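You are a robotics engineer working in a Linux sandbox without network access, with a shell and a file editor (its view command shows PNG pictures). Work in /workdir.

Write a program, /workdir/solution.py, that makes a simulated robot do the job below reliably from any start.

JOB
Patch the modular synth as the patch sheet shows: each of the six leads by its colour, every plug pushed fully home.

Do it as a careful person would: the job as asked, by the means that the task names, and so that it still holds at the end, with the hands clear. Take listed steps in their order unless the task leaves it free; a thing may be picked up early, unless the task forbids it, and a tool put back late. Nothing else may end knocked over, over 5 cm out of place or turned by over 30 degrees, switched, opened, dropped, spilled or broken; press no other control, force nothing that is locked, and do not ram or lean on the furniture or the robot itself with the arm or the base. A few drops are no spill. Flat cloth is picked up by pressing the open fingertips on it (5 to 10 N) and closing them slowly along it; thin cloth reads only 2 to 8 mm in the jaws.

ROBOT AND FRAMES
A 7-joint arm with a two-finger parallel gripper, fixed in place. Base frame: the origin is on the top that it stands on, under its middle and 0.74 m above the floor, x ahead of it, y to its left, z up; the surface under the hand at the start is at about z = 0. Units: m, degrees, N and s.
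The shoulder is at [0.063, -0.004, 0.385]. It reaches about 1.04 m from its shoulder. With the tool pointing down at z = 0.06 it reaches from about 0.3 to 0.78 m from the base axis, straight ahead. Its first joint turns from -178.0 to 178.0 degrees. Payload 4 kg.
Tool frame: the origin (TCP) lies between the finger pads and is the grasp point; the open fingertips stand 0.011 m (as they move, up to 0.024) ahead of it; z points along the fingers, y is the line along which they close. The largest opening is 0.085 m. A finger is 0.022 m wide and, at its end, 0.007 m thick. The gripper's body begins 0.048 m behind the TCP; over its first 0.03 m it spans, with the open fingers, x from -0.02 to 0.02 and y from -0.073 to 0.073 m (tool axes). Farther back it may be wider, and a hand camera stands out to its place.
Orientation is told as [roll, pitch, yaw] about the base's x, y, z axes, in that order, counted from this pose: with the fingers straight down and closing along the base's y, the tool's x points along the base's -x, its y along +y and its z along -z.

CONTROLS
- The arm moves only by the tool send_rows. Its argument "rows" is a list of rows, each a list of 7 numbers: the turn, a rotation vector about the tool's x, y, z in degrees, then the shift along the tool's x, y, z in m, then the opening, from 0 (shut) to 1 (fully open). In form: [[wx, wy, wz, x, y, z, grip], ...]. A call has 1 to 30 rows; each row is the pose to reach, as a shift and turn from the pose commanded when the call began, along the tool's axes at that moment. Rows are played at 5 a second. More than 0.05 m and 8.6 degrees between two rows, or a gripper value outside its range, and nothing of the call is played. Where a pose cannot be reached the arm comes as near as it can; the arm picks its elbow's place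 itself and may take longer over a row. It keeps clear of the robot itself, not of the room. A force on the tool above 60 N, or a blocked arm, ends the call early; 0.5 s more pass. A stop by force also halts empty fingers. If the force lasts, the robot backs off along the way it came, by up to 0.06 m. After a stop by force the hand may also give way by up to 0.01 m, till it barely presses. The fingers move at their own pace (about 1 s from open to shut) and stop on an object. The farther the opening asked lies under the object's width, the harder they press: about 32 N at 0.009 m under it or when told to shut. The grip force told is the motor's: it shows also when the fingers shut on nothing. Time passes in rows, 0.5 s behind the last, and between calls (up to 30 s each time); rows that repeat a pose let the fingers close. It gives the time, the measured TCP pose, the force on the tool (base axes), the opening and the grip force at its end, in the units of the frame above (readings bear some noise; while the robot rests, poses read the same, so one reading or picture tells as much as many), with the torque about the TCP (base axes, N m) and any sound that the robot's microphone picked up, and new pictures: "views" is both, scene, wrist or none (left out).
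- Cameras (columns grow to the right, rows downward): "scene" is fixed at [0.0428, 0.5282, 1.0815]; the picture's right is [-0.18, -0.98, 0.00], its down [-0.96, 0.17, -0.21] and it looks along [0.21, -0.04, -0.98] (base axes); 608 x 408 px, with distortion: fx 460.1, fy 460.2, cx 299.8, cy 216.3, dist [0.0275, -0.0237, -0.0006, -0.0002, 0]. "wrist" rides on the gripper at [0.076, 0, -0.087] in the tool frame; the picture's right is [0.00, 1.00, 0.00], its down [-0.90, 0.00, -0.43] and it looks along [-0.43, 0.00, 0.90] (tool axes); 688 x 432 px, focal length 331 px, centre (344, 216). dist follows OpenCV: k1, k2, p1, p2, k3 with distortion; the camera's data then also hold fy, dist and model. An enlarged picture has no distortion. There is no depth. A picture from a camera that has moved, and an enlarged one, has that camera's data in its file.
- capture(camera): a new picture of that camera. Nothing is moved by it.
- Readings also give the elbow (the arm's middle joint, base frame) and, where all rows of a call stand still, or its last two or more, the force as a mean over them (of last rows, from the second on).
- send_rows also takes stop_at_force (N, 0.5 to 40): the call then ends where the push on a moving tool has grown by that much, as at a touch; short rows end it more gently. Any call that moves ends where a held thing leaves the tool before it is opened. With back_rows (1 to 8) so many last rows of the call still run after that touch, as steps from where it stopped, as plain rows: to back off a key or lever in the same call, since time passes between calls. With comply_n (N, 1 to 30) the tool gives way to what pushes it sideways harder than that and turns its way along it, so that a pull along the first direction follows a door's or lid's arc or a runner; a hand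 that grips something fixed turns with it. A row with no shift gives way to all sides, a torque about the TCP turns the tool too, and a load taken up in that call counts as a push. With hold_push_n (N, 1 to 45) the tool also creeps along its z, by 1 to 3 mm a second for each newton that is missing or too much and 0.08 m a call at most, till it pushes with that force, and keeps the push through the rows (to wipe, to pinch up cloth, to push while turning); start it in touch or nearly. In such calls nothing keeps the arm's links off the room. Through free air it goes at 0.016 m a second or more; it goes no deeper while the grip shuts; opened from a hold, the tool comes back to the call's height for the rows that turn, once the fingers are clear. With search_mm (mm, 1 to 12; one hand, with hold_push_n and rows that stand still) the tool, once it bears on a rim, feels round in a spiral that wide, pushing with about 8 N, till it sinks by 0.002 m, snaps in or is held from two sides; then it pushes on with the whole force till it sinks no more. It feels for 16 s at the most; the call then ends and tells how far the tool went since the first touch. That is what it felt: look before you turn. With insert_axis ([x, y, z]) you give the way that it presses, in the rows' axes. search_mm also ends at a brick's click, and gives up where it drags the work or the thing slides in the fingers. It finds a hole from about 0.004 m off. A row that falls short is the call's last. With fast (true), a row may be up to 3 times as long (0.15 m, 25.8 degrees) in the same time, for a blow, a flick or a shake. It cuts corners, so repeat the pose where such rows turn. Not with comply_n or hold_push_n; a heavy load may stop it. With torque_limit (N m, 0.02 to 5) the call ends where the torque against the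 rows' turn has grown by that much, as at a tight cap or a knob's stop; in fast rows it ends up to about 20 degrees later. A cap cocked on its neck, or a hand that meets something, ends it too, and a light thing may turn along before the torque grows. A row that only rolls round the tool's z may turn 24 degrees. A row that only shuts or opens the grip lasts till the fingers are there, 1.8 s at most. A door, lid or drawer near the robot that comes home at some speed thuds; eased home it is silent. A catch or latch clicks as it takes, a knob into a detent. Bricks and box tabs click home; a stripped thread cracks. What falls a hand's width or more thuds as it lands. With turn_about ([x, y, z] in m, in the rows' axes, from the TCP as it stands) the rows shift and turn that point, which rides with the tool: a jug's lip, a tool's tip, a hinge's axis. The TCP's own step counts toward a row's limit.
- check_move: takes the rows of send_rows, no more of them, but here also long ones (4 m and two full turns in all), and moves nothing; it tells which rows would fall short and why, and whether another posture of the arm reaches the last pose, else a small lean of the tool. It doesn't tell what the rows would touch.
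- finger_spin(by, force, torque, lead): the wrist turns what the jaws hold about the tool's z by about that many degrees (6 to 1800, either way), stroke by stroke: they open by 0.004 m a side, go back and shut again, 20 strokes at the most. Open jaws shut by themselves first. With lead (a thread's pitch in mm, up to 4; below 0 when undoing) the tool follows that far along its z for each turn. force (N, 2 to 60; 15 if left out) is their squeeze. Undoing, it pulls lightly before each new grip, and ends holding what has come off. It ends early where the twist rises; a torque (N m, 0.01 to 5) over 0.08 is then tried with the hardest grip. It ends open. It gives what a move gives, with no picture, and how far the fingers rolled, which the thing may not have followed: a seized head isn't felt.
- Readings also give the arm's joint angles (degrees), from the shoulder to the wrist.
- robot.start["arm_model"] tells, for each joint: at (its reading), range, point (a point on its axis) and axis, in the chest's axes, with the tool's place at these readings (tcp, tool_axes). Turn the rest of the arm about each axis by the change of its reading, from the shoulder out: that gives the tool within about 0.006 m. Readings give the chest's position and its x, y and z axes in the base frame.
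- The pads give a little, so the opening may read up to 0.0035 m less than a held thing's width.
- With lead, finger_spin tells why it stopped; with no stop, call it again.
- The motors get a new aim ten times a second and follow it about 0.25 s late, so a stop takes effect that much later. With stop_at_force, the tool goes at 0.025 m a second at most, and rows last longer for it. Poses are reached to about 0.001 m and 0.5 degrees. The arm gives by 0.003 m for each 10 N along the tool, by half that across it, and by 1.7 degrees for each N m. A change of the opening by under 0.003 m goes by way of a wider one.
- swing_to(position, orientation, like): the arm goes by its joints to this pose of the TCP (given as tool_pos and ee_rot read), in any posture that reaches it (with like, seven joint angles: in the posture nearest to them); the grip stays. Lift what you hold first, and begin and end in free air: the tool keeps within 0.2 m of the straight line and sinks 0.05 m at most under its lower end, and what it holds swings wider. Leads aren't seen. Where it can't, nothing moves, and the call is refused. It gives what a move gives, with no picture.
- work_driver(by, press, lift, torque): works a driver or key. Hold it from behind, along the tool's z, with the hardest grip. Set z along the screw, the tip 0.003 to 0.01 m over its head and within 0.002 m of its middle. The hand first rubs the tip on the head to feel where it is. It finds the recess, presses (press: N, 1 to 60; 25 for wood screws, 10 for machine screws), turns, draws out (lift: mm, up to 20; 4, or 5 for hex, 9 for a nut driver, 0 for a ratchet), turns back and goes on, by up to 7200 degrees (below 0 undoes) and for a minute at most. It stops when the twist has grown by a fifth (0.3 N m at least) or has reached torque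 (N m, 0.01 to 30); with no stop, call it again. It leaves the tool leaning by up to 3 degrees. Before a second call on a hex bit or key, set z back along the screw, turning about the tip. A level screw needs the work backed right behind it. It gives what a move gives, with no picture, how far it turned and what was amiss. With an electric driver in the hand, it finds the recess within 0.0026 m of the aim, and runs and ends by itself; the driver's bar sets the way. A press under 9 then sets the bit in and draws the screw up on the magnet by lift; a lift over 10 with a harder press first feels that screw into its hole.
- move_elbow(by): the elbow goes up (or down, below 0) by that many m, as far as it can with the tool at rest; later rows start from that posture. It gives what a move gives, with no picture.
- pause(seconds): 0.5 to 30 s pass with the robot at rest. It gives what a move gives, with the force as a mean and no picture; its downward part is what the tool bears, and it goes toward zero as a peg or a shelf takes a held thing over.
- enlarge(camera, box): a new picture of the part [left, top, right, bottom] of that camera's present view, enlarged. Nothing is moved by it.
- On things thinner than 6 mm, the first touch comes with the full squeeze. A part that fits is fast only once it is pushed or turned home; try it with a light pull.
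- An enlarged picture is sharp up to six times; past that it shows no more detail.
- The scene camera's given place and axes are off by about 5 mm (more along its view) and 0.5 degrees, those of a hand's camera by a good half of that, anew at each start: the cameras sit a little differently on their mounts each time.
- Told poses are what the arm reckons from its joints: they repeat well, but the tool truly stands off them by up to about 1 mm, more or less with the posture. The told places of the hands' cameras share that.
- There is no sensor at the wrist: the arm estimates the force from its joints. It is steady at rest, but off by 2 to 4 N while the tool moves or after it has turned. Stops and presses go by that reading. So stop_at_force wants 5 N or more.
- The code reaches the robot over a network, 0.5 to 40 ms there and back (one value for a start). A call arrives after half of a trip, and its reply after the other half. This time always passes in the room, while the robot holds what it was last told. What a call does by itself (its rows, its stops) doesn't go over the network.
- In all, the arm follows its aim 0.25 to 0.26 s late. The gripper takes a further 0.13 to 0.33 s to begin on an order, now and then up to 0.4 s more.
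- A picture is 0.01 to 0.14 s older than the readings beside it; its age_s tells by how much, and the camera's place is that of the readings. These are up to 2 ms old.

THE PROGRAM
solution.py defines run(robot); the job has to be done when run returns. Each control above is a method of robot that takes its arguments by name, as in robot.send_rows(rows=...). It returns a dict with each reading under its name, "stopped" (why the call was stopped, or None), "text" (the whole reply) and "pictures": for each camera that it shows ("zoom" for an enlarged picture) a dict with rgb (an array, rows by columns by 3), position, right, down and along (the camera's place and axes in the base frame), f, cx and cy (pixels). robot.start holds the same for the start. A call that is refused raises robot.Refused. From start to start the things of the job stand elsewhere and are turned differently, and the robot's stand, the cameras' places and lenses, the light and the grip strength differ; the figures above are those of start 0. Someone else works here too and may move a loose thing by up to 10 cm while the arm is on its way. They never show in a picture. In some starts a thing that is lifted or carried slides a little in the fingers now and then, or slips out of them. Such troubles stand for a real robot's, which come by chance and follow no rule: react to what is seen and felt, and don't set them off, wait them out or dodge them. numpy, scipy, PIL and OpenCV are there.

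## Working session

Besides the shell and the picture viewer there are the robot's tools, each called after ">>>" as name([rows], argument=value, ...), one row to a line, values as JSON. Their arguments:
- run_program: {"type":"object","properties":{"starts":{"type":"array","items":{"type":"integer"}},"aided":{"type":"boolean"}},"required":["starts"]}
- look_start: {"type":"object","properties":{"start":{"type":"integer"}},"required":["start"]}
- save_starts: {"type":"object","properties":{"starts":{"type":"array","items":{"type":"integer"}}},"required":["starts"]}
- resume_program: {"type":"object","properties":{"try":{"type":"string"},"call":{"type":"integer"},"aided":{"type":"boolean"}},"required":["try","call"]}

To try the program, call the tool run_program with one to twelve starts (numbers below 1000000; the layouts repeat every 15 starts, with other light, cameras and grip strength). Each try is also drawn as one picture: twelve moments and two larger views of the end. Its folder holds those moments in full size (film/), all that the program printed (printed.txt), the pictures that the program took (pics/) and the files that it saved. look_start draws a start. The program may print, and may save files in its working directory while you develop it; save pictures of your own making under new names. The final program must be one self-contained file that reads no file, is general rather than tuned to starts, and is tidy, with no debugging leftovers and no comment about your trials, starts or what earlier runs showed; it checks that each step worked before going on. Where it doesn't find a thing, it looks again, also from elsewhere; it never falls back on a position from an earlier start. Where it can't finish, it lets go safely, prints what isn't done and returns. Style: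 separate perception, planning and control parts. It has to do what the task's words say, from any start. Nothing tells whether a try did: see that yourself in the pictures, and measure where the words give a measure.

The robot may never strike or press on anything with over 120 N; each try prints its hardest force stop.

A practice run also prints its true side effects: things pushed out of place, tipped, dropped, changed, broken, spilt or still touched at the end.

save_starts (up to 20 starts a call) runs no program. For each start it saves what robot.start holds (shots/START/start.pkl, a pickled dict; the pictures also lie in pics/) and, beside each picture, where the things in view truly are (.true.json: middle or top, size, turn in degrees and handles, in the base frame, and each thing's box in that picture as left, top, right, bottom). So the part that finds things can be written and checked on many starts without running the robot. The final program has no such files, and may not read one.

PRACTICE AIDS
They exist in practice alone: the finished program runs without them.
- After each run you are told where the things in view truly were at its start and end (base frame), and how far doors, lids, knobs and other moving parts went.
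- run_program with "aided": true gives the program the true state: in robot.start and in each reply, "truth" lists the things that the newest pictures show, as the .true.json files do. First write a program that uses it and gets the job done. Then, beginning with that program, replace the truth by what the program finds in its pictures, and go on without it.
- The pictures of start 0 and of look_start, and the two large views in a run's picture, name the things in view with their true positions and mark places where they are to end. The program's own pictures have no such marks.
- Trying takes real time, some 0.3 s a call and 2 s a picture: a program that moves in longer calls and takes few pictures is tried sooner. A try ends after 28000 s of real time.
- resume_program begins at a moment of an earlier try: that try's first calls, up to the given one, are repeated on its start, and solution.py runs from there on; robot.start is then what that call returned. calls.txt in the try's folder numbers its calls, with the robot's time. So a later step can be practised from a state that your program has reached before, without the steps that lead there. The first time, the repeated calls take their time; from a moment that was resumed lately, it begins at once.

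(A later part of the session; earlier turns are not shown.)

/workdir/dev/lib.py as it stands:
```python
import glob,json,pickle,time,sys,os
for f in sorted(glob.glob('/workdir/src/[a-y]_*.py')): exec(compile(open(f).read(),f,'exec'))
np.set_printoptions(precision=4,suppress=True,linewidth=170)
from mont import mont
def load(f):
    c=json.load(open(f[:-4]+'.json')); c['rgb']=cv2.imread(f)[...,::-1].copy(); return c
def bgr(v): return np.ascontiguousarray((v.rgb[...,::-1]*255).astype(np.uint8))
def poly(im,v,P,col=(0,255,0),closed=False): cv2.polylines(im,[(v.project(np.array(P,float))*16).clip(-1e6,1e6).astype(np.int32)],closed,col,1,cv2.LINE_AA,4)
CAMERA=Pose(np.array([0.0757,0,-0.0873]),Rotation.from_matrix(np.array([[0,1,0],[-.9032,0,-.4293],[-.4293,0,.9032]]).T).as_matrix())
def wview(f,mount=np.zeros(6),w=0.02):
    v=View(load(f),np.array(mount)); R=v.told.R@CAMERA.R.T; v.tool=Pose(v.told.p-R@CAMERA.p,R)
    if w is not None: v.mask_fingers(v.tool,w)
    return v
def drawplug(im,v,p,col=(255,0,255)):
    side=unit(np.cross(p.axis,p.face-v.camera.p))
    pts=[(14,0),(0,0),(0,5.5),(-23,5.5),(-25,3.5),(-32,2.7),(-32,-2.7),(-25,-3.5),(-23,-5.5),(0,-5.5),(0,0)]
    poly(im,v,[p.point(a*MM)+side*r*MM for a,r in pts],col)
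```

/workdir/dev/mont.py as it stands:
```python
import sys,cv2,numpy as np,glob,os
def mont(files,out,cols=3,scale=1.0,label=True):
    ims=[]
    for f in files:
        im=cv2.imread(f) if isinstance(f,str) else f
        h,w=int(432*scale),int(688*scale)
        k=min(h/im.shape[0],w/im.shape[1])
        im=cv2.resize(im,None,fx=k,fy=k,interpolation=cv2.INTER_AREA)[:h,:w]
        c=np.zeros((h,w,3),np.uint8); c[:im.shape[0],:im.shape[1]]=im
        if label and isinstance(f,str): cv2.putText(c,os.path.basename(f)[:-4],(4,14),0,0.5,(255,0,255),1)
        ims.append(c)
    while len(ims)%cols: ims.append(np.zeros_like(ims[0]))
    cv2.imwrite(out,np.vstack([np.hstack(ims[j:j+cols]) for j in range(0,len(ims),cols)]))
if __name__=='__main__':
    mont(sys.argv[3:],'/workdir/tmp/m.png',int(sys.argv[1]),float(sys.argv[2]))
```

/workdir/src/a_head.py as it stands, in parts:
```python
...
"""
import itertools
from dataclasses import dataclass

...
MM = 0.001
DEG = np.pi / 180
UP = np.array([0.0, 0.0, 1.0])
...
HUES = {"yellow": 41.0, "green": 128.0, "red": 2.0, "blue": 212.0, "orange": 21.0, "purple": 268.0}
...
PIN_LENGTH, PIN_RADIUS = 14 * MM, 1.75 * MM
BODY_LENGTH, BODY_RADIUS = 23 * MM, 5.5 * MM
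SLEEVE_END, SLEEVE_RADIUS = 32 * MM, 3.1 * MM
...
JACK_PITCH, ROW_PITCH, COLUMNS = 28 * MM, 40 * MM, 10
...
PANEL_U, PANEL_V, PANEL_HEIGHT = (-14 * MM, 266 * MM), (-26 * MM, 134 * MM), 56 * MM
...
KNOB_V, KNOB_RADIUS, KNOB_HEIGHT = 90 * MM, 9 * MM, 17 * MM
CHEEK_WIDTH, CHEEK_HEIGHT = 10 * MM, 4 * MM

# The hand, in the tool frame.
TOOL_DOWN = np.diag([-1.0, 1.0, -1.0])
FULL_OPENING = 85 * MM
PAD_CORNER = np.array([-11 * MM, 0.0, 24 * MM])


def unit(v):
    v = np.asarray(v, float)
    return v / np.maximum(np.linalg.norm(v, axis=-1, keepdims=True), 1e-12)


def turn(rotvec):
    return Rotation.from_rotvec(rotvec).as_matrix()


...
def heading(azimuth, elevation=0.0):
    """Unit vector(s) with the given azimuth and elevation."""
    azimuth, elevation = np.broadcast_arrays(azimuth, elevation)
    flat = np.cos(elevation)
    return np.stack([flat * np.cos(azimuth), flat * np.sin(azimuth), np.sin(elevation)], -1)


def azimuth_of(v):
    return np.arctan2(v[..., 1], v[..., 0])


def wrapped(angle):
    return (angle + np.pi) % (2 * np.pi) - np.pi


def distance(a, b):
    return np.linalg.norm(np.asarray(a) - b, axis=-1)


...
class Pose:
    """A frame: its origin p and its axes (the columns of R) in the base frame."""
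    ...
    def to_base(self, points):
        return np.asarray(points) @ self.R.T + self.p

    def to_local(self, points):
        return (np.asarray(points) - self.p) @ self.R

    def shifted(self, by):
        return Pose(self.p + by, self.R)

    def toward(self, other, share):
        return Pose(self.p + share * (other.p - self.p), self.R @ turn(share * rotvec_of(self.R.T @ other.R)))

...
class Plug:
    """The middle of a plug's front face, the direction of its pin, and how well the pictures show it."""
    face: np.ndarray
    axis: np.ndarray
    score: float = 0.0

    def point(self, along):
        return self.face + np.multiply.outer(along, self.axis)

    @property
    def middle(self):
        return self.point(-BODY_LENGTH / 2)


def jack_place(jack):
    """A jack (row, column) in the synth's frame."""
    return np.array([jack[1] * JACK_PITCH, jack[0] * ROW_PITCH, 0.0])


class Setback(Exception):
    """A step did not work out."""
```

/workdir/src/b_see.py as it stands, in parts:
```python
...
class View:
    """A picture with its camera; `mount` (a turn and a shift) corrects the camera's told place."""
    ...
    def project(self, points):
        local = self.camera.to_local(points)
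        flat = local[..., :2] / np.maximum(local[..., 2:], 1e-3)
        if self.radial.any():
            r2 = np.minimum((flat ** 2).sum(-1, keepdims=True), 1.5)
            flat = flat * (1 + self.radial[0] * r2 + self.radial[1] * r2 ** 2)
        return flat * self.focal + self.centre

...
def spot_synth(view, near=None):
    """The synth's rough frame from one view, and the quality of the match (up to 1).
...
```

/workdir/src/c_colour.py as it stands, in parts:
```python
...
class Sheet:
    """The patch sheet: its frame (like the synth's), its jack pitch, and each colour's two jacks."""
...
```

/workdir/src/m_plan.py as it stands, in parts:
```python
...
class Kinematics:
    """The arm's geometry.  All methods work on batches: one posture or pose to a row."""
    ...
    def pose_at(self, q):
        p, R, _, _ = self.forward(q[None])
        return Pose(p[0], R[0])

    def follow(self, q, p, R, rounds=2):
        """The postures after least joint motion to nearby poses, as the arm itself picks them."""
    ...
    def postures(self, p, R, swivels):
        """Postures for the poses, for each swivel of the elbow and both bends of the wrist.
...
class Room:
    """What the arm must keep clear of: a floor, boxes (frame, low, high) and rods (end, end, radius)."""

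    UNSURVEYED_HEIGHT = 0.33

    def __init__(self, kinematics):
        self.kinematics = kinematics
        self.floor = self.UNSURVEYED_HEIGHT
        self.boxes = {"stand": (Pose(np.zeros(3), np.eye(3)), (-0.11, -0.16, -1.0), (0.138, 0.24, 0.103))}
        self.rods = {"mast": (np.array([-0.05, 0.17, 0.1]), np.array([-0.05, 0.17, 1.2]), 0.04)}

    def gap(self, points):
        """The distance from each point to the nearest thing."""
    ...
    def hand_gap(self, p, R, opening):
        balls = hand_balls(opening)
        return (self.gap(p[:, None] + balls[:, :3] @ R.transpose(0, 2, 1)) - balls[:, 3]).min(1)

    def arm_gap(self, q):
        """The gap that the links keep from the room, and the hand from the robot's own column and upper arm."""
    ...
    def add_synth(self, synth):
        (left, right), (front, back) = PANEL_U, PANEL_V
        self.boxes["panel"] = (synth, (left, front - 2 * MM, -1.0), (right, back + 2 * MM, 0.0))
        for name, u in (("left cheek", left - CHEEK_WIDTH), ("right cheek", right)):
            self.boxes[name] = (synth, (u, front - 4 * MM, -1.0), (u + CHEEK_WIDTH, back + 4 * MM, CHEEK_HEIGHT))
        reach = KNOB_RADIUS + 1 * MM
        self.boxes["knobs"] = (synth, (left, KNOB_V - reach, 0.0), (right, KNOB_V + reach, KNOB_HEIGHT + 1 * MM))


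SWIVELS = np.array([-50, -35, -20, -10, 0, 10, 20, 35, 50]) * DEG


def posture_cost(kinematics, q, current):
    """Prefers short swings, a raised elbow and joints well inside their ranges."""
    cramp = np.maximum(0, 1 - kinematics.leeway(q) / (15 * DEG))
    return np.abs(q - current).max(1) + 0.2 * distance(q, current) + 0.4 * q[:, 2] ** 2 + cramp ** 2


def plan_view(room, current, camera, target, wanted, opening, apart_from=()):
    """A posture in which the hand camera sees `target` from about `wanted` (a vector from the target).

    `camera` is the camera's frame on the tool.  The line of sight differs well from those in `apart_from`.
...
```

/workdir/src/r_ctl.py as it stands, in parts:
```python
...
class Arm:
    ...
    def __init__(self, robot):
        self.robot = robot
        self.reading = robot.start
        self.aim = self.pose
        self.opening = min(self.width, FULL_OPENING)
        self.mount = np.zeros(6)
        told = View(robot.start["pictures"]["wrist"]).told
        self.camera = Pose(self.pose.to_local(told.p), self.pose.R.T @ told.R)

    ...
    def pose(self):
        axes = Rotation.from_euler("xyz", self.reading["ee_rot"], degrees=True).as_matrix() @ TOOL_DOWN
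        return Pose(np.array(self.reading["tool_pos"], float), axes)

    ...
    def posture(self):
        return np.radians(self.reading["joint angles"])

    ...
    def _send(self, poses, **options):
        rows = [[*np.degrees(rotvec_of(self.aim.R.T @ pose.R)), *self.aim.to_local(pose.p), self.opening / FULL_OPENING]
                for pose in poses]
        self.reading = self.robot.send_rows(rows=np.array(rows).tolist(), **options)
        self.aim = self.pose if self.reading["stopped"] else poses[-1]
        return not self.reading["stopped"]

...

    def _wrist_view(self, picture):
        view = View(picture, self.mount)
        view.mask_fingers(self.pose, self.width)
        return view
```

View /workdir/tmp/m.png

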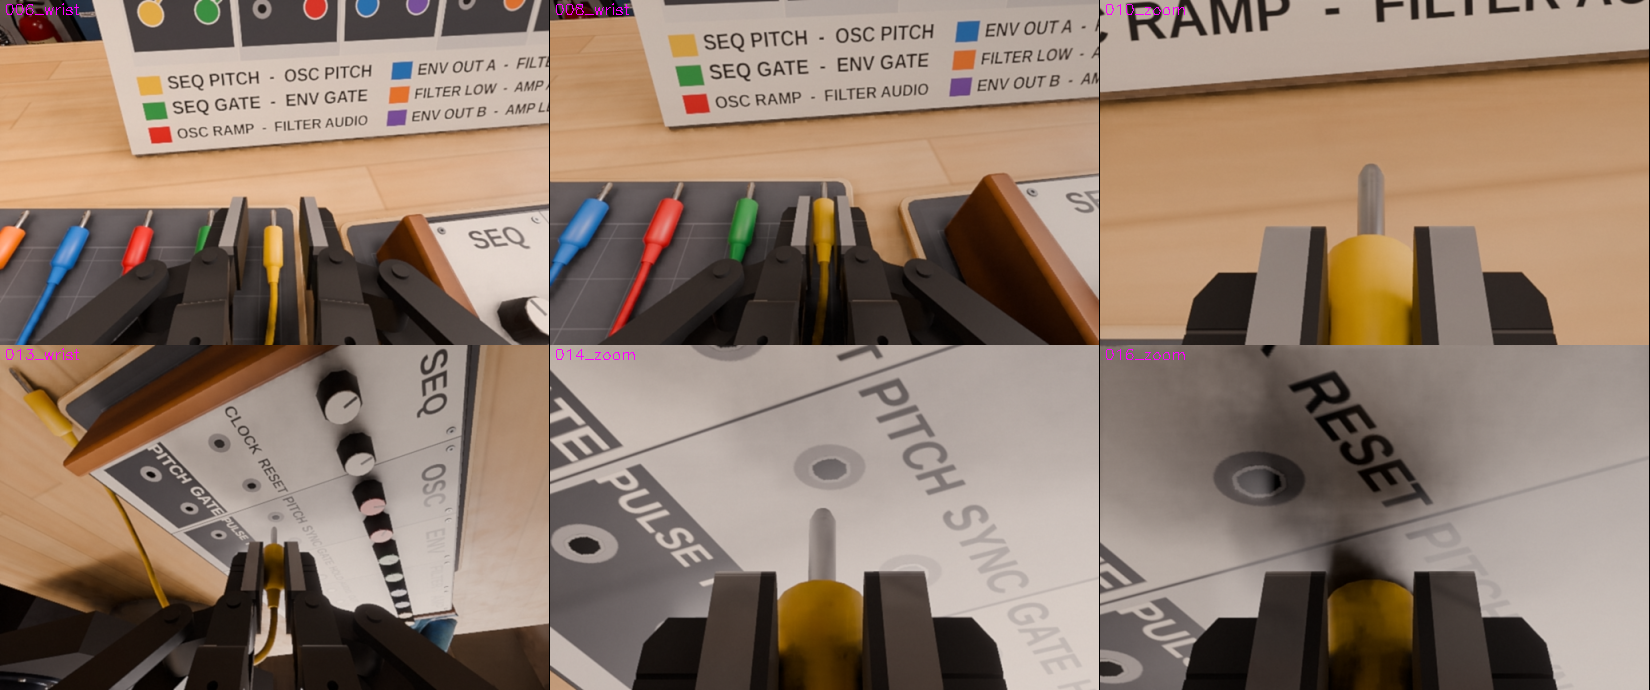

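```bash
cd /workdir && python - <<'E'
import re
s=open('src/a_head.py').read()
s=s.replace("import itertools\n","import copy\nimport itertools\n")
s=s.replace("CHEEK_WIDTH, CHEEK_HEIGHT = 10 * MM, 4 * MM\n","CHEEK_WIDTH, CHEEK_HEIGHT = 10 * MM, 4 * MM\nTRAY_RIM, TRAY_HEIGHT = 20 * MM, 8 * MM\n")
s=s.replace("PAD_CORNER = np.array([-11 * MM, 0.0, 24 * MM])\n","PICK_OPENING, RELEASE_OPENING = 22 * MM, 17 * MM\nJAW_AXIS = np.array([0.0, 1.0, 0.0])\nPAD_CORNER = np.array([-11 * MM, 0.0, 24 * MM])\n")
s=s.replace('''        return self.point(-BODY_LENGTH / 2)
''','''        return self.point(-BODY_LENGTH / 2)

    @property
    def tail(self):
        return self.point(-SLEEVE_END)

    def seen_from(self, frame):
        return Plug(frame.to_local(self.face), self.axis @ frame.R, self.score)

    def carried_by(self, frame):
        return Plug(frame.to_base(self.face), frame.R @ self.axis, self.score)
''')
open('src/a_head.py','w').write(s)

s=open('src/m_plan.py').read()
s=s.replace('''        reach = KNOB_RADIUS + 1 * MM
''','''        low, high = (left - TRAY_RIM, front - TRAY_RIM), (right + TRAY_RIM, back + TRAY_RIM)
        self.boxes["tray"] = (synth, (*low, -1.0), (*high, TRAY_HEIGHT - PANEL_HEIGHT))
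        reach = KNOB_RADIUS + 1 * MM
''')
s=s.replace('''(right, KNOB_V + reach, KNOB_HEIGHT + 1 * MM))
''','''(right, KNOB_V + reach, KNOB_HEIGHT + 1 * MM))
        self.boxes["far end"] = (synth, (right + 45 * MM, -0.3, -1.0), (1.0, 0.5, 25 * MM))

    def add_sheet(self, sheet):
        low, high = np.array([(-1.0, -2.7, -4.0), (COLUMNS, 5.4, 0.0)]) * sheet.pitch
        self.boxes["sheet"] = (sheet.frame, low - 12 * MM, high + 12 * MM)

    def add_plug(self, name, plug):
        self.rods[name] = (plug.face, plug.tail, BODY_RADIUS)

    def with_floor(self, floor):
        room = copy.copy(self)
        room.floor = floor
        return room
''')
s=s.replace("    UNSURVEYED_HEIGHT = 0.33\n","    UNSURVEYED_HEIGHT, CLUTTER_HEIGHT = 0.33, 22 * MM\n")
open('src/m_plan.py','w').write(s)
E
cat > src/o_transfer.py <<'E'
SLANTS = np.array([30, 34, 38, 43, 48, 54, 60]) * DEG
GRIP_DEPTH = 6 * MM  # how far the pads' lower corners reach under a plug's axis
ROUTE_STEPS = 4


def grip_for(slant):
    """A plug in the tool frame, held with the given angle between its axis and the fingers."""
    axis, above = np.array([np.sin(slant), 0, np.cos(slant)]), np.array([np.cos(slant), 0, -np.sin(slant)])
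    ahead = max(16 * MM, 4 * MM - 2 * PAD_CORNER[0] * np.sin(min(slant, 60 * DEG)))
    return Plug(PAD_CORNER + ahead * axis + GRIP_DEPTH * above, axis)


def holding(held, plug, side):
    """The tool pose that puts the held plug in the place of `plug`, with the jaws closing along `side`."""
    on_tool = np.column_stack([held.axis, JAW_AXIS, np.cross(held.axis, JAW_AXIS)])
    axes = np.column_stack([plug.axis, side, np.cross(plug.axis, side)]) @ on_tool.T
    return Pose(plug.face - axes @ held.face, axes)


def carrying(held, face, lean, dip=90 * DEG):
    """The tool pose that holds a plug at `face`, its pin dipping from the azimuth `lean`."""
    return holding(held, Plug(face, heading(lean, -dip)), heading(lean - 90 * DEG))


def backed_off(pose, by):
    return pose.shifted(-by * pose.R[:, 2])


def approach_to(grasp, held):
    """The pose from which a plug is looked at closely, the pose just over it, and the grasp itself."""
    return [backed_off(grasp, 85 * MM), grasp.shifted(grasp.R @ np.cross(JAW_AXIS, held.axis) * 20 * MM), grasp]


def sampled(waypoints):
    """Places and axes along straight lines through the waypoints."""
    shares = np.arange(1, ROUTE_STEPS + 1) / ROUTE_STEPS
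    poses = waypoints[:1] + [a.toward(b, share) for a, b in zip(waypoints, waypoints[1:]) for share in shares]
    return np.array([pose.p for pose in poses]), np.array([pose.R for pose in poses])


def shortfall(value, wanted):
    return np.maximum(0, 1 - value / wanted) ** 2


@dataclass
class Transfer:
    """How a plug is picked up and which way the hand leans at the end."""
    cost: float
    slant: float
    roll: float
    lean: float
    posture: np.ndarray
    approach: list


def strain_along(room, q, p, R):
    """The cost of following each path from each posture (infinite where the arm cannot), and the end postures."""
    kinematics = room.kinematics
    leeway, gap, jerk = np.full(len(q), np.inf), np.full(len(q), np.inf), np.zeros(len(q))
    for k in range(p.shape[1]):
        before, q = q, kinematics.follow(q, p[:, k], R[:, k])
        leeway, gap = np.minimum(leeway, kinematics.leeway(q)), np.minimum(gap, room.arm_gap(q))
        jerk = np.maximum(jerk, np.abs(q - before).max(1))
    cost = 2 * shortfall(leeway, 15 * DEG) + 2 * shortfall(gap, 30 * MM) + jerk + 0.3 * q[:, 2] ** 2
    return np.where((leeway > 0) & (gap > 0) & (jerk < 60 * DEG), cost, np.inf)


def plan_transfer(room, current, plug, delivery, slants=SLANTS, rolls=None, swing=True):
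    """The best way to pick a plug up such that the delivery can follow without letting go; else None.

    Without `swing` the arm goes on from its current posture.
    """
    if rolls is None:
        rolls = np.arange(-150, 181, 30) * DEG if plug.axis[2] < -np.sin(40 * DEG) else [0.0]
    low_room = room.with_floor(min(room.floor, plug.middle[2] - 12 * MM))
    level = unit(np.cross(plug.axis, UP))
    best = None
    for slant in slants:
        held = grip_for(slant)
        slant_cost = 8 * (slant - slants[0])
        if best and best.cost < slant_cost + 1.5:
            break
        leans = delivery.leans(room, held)
        options = []
        for roll in rolls:
            grasp = holding(held, plug, turn(roll * plug.axis) @ level)
            approach = approach_to(grasp, held)
            gaps = low_room.hand_gap(*sampled(approach[:2] + [grasp.toward(approach[1], 0.2)]), PICK_OPENING)
            for lean, lean_cost in leans if gaps.min() > 0 else []:
                route = delivery.route(held, approach[1], lean)
                gap = low_room.hand_gap(*sampled(approach[1:2] + route), 2 * BODY_RADIUS).min()
                if gap > 0:
                    options.append((slant_cost + lean_cost + abs(roll), roll, lean, approach, route))
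        if not options:
            continue
        lead_in = [] if swing else [room.kinematics.pose_at(current)]
        p, R = map(np.array, zip(*[sampled(lead_in + [o[3][0], o[3][2]] + o[4]) for o in options]))
        if swing:
            q, index = room.kinematics.postures(p[:, 0], R[:, 0], SWIVELS)
        else:
            q, index = np.tile(current, (len(p), 1)), np.arange(len(p))
        if not len(q):
            continue
        cost = (np.array([option[0] for option in options])[index] + strain_along(room, q, p[index], R[index])
                + 0.15 * posture_cost(room.kinematics, q, current))
        k = np.argmin(cost)
        if cost[k] < (best.cost if best else np.inf):
            _, roll, lean, approach, _ = options[index[k]]
            best = Transfer(cost[k], slant, roll, lean, q[k], approach)
    return best


class Insertion:
    """The delivery of a plug to a jack.

    The lead's other plug is either seated at the point `anchor`, or hangs free and is laid down at `spot`.
    """

    HOVER = PIN_LENGTH + 5 * MM
    OVER_LOOPS = 75 * MM
    HANGING = 0.2  # how far the free plug's tip hangs under the held one
    OVERHANG = 60 * MM  # and how far behind it

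    def __init__(self, synth, jack, anchor=None, spot=None):
        self.synth, self.anchor, self.spot = synth, anchor, spot
        self.place = synth.to_base(jack_place(jack))

    def leans(self, room, held):
        """The ways that the hand can lean at the jack, each with its cost."""
        liked = azimuth_of(self.synth.R[:, 1]) + (0 if self.anchor is None else 45 * DEG)
        offsets = np.arange(-165, 181, 15) * DEG
        poses = [carrying(held, self.place + 3 * MM * UP, liked + offset) for offset in offsets]
        gaps = room.hand_gap(np.array([q.p for q in poses]), np.array([q.R for q in poses]), RELEASE_OPENING)
        costs = offsets ** 2 + 3 * shortfall(gaps, 6 * MM)
        return [(liked + offsets[k], costs[k]) for k in np.argsort(costs) if gaps[k] > 0][:8]

    def route(self, held, start, lean):
        """The tool's poses from `start` to just over the jack."""
        plug = held.carried_by(start)
        end = [carrying(held, self.place + height * UP, lean) for height in (self.OVER_LOOPS, self.HOVER)]
        if self.anchor is not None:
            lift = max(self.place[2] + self.OVER_LOOPS - plug.face[2], 0)
            lifted = start.shifted(lift * UP + 0.15 * (self.anchor - plug.face) * [1, 1, 0])
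            return [lifted, lifted.toward(end[0], 0.5)] + end
        height = self.place[2] + self.OVER_LOOPS + self.HANGING
        over_spot = self.spot + self.OVERHANG * heading(lean)
        lifted = Pose(start.p, start.R @ turn(-max(0, 45 * DEG + np.arcsin(plug.axis[2])) * JAW_AXIS))
        lifted = lifted.shifted((height - held.carried_by(lifted).face[2]) * UP - 0.1 * plug.axis * [1, 1, 0])
        high = carrying(held, np.r_[over_spot[:2], height], lean, 60 * DEG)
        touch = carrying(held, over_spot + self.HANGING * UP, lean, 60 * DEG)
        return [start.toward(lifted, 0.5), lifted, lifted.toward(high, 0.5), high, touch] + end


E
python - <<'E'
s=open('/workdir/src/r_ctl.py').read()
s=s.replace('''    def _wrist_view(self''','''    def look_closely(self, point, half):
        """An enlarged view that shows `half` to each side of a point."""
        pixel, depth = self.lens.project(self.lens.told.to_base(self.camera.to_local(self.pose.to_local(point)))), \\
            distance(point, self.pose.to_base(self.camera.p))
        size = np.array(self.lens.visible.shape[::-1])
        reach = min(half * self.lens.focal[0] / depth, size.min() / 2)
        pixel = np.clip(pixel, reach, size - reach)
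        box = np.r_[pixel - reach, pixel + reach].round().astype(int).tolist()
        return self._wrist_view(self.robot.enlarge(camera="wrist", box=box)["pictures"]["zoom"])

    def press_down(self, force, search):
        """Feels for a hole under the held pin and pushes into it.  Tells whether something snapped in."""
        self._send([self.aim] * 10, hold_push_n=force, search_mm=search / MM, insert_axis=(-UP @ self.aim.R).tolist())
        self.aim = self.pose
        return "snap" in self.reading["text"].partition("heard:")[2].partition("\\n")[0]

    def _wrist_view(self''')
s=s.replace('''        told = View(robot.start["pictures"]["wrist"]).told
        self.camera = Pose(self.pose.to_local(told.p), self.pose.R.T @ told.R)''','''        self.lens = View(robot.start["pictures"]["wrist"])
        self.camera = Pose(self.pose.to_local(self.lens.told.p), self.pose.R.T @ self.lens.told.R)''')
open('/workdir/src/r_ctl.py','w').write(s)
E
cat > dev/t_plan.py <<'E'
from lib import *
for s in map(int,sys.argv[1:]):
    st=pickle.load(open(f'../shots/{s}/start.pkl','rb'))
    kin=Kinematics(st); room=Room(kin); S,q=spot_synth(View(st['pictures']['scene']))
    room.add_synth(S); room.floor=room.CLUTTER_HEIGHT
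    room.add_sheet(Sheet(Pose(np.array([0.60,0.45,0.093]),np.column_stack([[0,-1,0],[.5,0,.866],[-.866,0,.5]])),0.0387,{}))
    U,V=S.R[:,0],S.R[:,1]
    T=[]
    for f in glob.glob(f'../shots/{s}/pics/*.true.json'): T+=json.load(open(f))['things']
    P=[t for t in T if 'plug' in t['name']]
    cols=list(HUES)
    t=max(P,key=lambda t:S.to_local(t['centre'])[1]); ax=heading(np.radians(t['yaw']+90)); ax*=np.sign(ax@V)
    c0=np.array(t['centre'])-cols.index(t['name'].split()[0])*0.04*np.cross(UP,ax)
    if S.to_local(c0)[1]<0.03: c0+=0.266*ax
    print(s,S.p,np.degrees(azimuth_of(V)).round(),'base',S.to_local([0.063,0,0])[:2],'yellow far',S.to_local(c0)[:2],np.degrees(azimuth_of(ax@S.R)).round())
    cur=np.radians(st['joint angles'])
    def show(p): return 'NONE' if p is None else f"c{p.cost:.1f} s{p.slant/DEG:.0f} l{wrapped(p.lean-azimuth_of(V))/DEG:4.0f} {np.degrees(p.posture).round().astype(int)}"
    for c,o,i in [('orange',7,8),('purple',5,9),('blue',4,7),('red',3,6),('green',1,4),('yellow',0,2)]:
        t0=time.time()
        plug=Plug(c0+cols.index(c)*0.04*np.cross(UP,ax)+0.009*ax,ax)
        spot=S.to_base([max(0.005,i*0.028-0.205),0.022,0])
        a=plan_transfer(room,cur,plug,Insertion(S,(1,i),spot=spot))
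        J=S.to_base(jack_place((1,i))); room.add_plug((1,i),Plug(J,-UP))
        b=plan_transfer(room,cur,Plug(spot+0.014*U+0.0055*UP,-U),Insertion(S,(0,o),anchor=J))
        room.add_plug((0,o),Plug(S.to_base(jack_place((0,o))),-UP))
        print(f'  {c:7}',show(a),'|',show(b),round(time.time()-t0,1))
E
cd dev && python t_plan.py 0 1 2 3 9
```

```text
0 [0.2804 0.3028 0.056 ] -2.0 base [ 0.3102 -0.2067] yellow far [-0.0864  0.1421] 85.0
  orange  c0.9 s30 l  15 [  83   77  -10   69 -103  -74   36] | NONE 0.5
  purple  c1.1 s30 l -15 [ 79  82 -20  57 -97 -82  43] | NONE 0.3
  blue    c0.9 s30 l  15 [  82   74  -10   79 -101  -73   28] | NONE 0.5
  red     c1.0 s30 l  15 [ 82  72 -10  88 -99 -72  21] | NONE 0.3
  green   c0.9 s30 l   0 [ 76  72 -20  96 -92 -79  13] | NONE 0.3
  yellow  c1.5 s34 l   0 [ 73  68 -21 106 -90 -75   8] | NONE 0.2
1 [0.2804 0.2178 0.056 ] -2.0 base [ 0.2253 -0.2097] yellow far [-0.1282  0.1702] 92.0
  orange  c0.9 s30 l   0 [ 74  73 -20  89 -85 -77  22] | NONE 0.6
  purple  c1.4 s30 l -15 [ 68  79 -34  80 -77 -87  30] | c4.6 s43 l  15 [-73  68 -54 137  28  21  91] 0.4
  blue    c1.1 s30 l  15 [ 73  72 -20  98 -83 -77  15] | NONE 0.7
  red     c1.1 s30 l  15 [ 72  71 -20 106 -81 -78   8] | NONE 0.5
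  green   c1.1 s30 l  15 [ 71  71 -19 113 -78 -79   1] | NONE 0.3
  yellow  c1.1 s30 l   0 [ 60  77 -32 120 -71 -94  -2] | NONE 0.2
2 [0.2271 0.3042 0.056 ] 14.0 base [ 0.2555 -0.2328] yellow far [-0.0636  0.2244] 69.0
  orange  c0.9 s30 l   0 [  83   80  -10   58 -105  -76   43] | c2.6 s30 l  45 [-52  79 -47 130   0  20 125] 0.4
  purple  c2.7 s30 l -15 [  87   85    0   44 -116  -75   54] | c3.9 s43 l  30 [-49  68 -55 135  27  16  87] 0.7
  blue    c0.9 s30 l  15 [  83   77  -10   70 -103  -74   35] | c2.9 s30 l  60 [-49  79 -46 131  -4  17 127] 0.6
  red     c0.9 s30 l  15 [  82   74  -10   80 -101  -73   27] | c3.6 s38 l  45 [-45  73 -51 136  14  10 101] 0.5
  green   c0.9 s30 l  15 [ 82  72 -10  89 -99 -71  20] | c5.1 s48 l  45 [-37  65 -57 140  69   9  33] 0.4
  yellow  c0.9 s30 l   0 [ 76  72 -20  97 -92 -79  12] | NONE 0.3
3 [0.3507 0.0497 0.056 ] -34.0 base [ 0.202  -0.2107] yellow far [-0.0914  0.2323] 68.0
  orange  NONE | c4.1 s34 l   0 [-108   75  -49  131   14   26  113] 0.6
  purple  NONE | c4.3 s43 l  30 [-108   68  -55  134   26   26   96] 0.3
  blue    NONE | NONE 0.6
  red     NONE | NONE 0.4
  green   NONE | NONE 0.1
  yellow  NONE | NONE 0.1
9 [ 0.366 -0.201  0.056] -90.0 base [ 0.303 -0.201] yellow far [-0.163  0.212] 107.0
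  orange  c0.9 s30 l   0 [-14  74 -20  86 -73 -70  29] | NONE 0.4
  purple  c1.8 s30 l -15 [-11  76 -20  77 -77 -70  35] | NONE 0.3
  blue    c1.1 s30 l  15 [-10  71 -10  95 -74 -64  20] | NONE 0.5
  red     c1.1 s30 l  15 [-19  72 -20 102 -66 -73  17] | NONE 0.3
  green   c1.0 s30 l   0 [ 25  80  46 111 -60 -17 -30] | NONE 0.3
  yellow  c1.0 s30 l   0 [ 23  81  46 117 -43 -22 -47] | NONE 0.2
```

```bash
cd /workdir/dev && cat > t_map.py <<'E'
from lib import *
lay={}
for s in range(15):
    st=pickle.load(open(f'../shots/{s}/start.pkl','rb'))
    S,q=spot_synth(View(st['pictures']['scene'])); lay[s]=(S.p,S.R)
    print(s,S.p[:2],np.degrees(azimuth_of(S.R[:,1])).round(),'base',S.to_local([0.063,0,0])[:2],round(q,2))
pickle.dump(lay,open('lay.pkl','wb'))
for s in (0,1,3,5,7):
    st=pickle.load(open(f'../shots/{s}/start.pkl','rb')); S=Pose(*lay[s])
    kin=Kinematics(st); room=Room(kin); room.add_synth(S); room.floor=room.CLUTTER_HEIGHT
    cur=np.radians(st['joint angles'])
    print(s,'az:  ',''.join(f'{a:7d}' for a in range(0,360,20)))
    for u in (0.02,0.07,0.18,0.24):
        out=''
        for az in range(0,360,20):
            b=plan_transfer(room,cur,Plug(S.to_base([u,0.02,0.0055]),S.R@heading(az*DEG)),Insertion(S,(0,4),anchor=S.to_base(jack_place((1,5)))))
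            out+='      -' if b is None else f' {b.slant/DEG:2.0f}/{min(b.cost,9.9):.1f}'
        print(f'  u{u}',out)
E
python t_map.py; cd ..; python dev/mont.py 4 0.7 $(for i in $(seq 0 14); do echo shots/$i/pics/000_scene.png; done)
```

```text
0 [0.2804 0.3028] -2.0 base [ 0.3102 -0.2067] 0.69
1 [0.2804 0.2178] -2.0 base [ 0.2253 -0.2097] 0.72
2 [0.2271 0.3042] 14.0 base [ 0.2555 -0.2328] 0.65
3 [0.3507 0.0497] -34.0 base [ 0.202  -0.2107] 0.74
4 [0.2616 0.274 ] 2.0 base [ 0.2669 -0.2081] 0.7
5 [0.2371 0.2492] 14.0 base [ 0.1997 -0.2292] 0.74
6 [0.2545 0.291 ] -6.0 base [ 0.3094 -0.16  ] 0.62
7 [0.2554 0.2978] -2.0 base [ 0.3043 -0.1819] 0.76
8 [0.2366 0.289 ] 2.0 base [ 0.2828 -0.1836] 0.72
9 [ 0.366 -0.201] -90.0 base [ 0.303 -0.201] 0.71
10 [0.2854 0.2228] -2.0 base [ 0.2304 -0.2145] 0.63
11 [0.2766 0.169 ] 2.0 base [ 0.1615 -0.2194] 0.59
12 [0.2454 0.2728] -2.0 base [ 0.279  -0.1728] 0.77
13 [0.2199 0.2947] 10.0 base [ 0.263  -0.2057] 0.72
14 [0.2404 0.3128] -2.0 base [ 0.3188 -0.1664] 0.6
0 az:         0     20     40     60     80    100    120    140    160    180    200    220    240    260    280    300    320    340
  u0.02  38/2.8 30/1.2 30/1.1 30/1.2 30/2.0      -      -      -      -      - 34/1.5 34/1.1 30/0.5 30/0.5 34/2.2 43/2.8 48/3.6 43/3.8
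  u0.07  30/1.8 30/1.1 30/1.1 30/1.3 30/3.2      -      -      -      -      - 34/1.6 34/1.2 30/0.6 30/0.5 30/2.0 38/2.4 43/2.8 38/2.8
  u0.18  30/1.1 30/1.1 30/1.2 34/3.6      -      -      -      -      -      - 38/2.2 30/0.7 30/0.6 30/0.6 30/0.9 30/1.9 34/1.8 34/1.8
  u0.24  30/1.1 30/1.0 30/1.8      -      -      -      -      -      - 43/4.9 38/2.2 38/1.8 38/1.7 30/0.6 30/0.9 30/1.2 34/1.8 34/1.8
1 az:         0     20     40     60     80    100    120    140    160    180    200    220    240    260    280    300    320    340
  u0.02  30/1.3 30/1.2 30/1.4 30/2.9      -      -      -      -      -      - 34/1.5 34/1.0 30/0.5 30/0.5 30/1.6 34/2.4 38/2.7 34/2.2
  u0.07  30/1.3 30/1.2 30/1.7 38/4.9      -      -      -      -      -      - 34/1.5 34/1.0 30/0.5 30/0.5 30/1.1 30/2.0 34/2.1 30/1.4
  u0.18  30/1.2 30/1.6 38/5.0      -      -      -      -      -      - 38/3.4 38/1.9 30/0.5 30/0.5 30/0.6 30/1.0 30/1.1 34/1.8 34/1.7
  u0.24  30/1.2 30/2.4      -      -      -      -      -      -      - 38/3.0 38/1.9 38/1.6 38/1.6 30/0.8 30/1.0 30/1.3 34/1.5 34/1.5
3 az:         0     20     40     60     80    100    120    140    160    180    200    220    240    260    280    300    320    340
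  u0.02  30/1.3 30/1.2 30/1.8 34/3.9      -      -      -      -      -      - 34/1.5 34/1.0 30/0.5 30/0.5 30/1.4 34/2.0 38/2.3 30/1.9
  u0.07  30/1.3 30/1.3 30/2.4      -      -      -      -      -      - 38/4.3 34/1.5 34/1.0 30/0.5 30/0.5 30/1.0 30/2.0 30/1.8 30/1.3
  u0.18  30/1.2 30/2.1      -      -      -      -      -      -      - 38/3.2 38/1.9 30/0.6 30/0.5 30/0.6 30/1.0 30/1.1 34/1.6 34/1.6
  u0.24  30/1.4 30/3.2      -      -      -      -      -      - 48/6.1 38/2.8 38/1.9 38/1.7 38/1.6 30/0.9 30/1.1 30/1.4 34/1.4 34/1.4
5 az:         0     20     40     60     80    100    120    140    160    180    200    220    240    260    280    300    320    340
  u0.02  30/1.2 30/1.2 30/1.7 34/3.8      -      -      -      -      - 30/2.7 34/1.3 34/1.1 30/0.5 30/0.6 34/1.5 34/2.6 38/2.7 30/2.0
  u0.07  30/1.1 30/1.2 30/2.2      -      -      -      -      -      - 30/2.5 34/1.3 34/1.1 30/0.5 30/0.6 30/1.6 34/2.1 34/2.0 30/1.3
  u0.18  30/1.1 30/1.8      -      -      -      -      -      -      - 38/2.6 38/1.8 30/0.6 30/0.6 30/1.0 30/1.5 30/1.4 34/1.8 34/1.7
  u0.24  30/1.1 30/2.8      -      -      -      -      -      - 38/4.2 38/2.4 38/1.8 38/1.7 38/1.7 30/1.5 30/1.6 30/1.3 34/1.7 34/1.6
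7 az:         0     20     40     60     80    100    120    140    160    180    200    220    240    260    280    300    320    340
  u0.02  38/2.4 30/1.2 30/1.1 30/1.4 30/2.4      -      -      -      -      - 34/2.4 34/1.3 30/0.7 30/0.7 30/1.7 38/2.8 43/3.4 43/3.2
  u0.07  30/1.4 30/1.1 30/1.1 30/1.6 48/5.7      -      -      -      -      - 34/2.6 34/1.4 30/0.8 30/0.7 30/1.1 34/2.2 38/2.8 34/2.4
  u0.18  30/1.1 30/1.1 30/1.4 43/5.7      -      -      -      -      -      - 38/3.0 30/1.0 30/0.8 30/0.8 30/0.8 30/1.2 34/1.6 34/1.6
  u0.24  30/1.1 30/1.1 30/2.2      -      -      -      -      -      -      - 38/3.1 38/2.1 38/1.9 30/0.8 30/0.8 30/0.9 34/1.6 34/1.6
```

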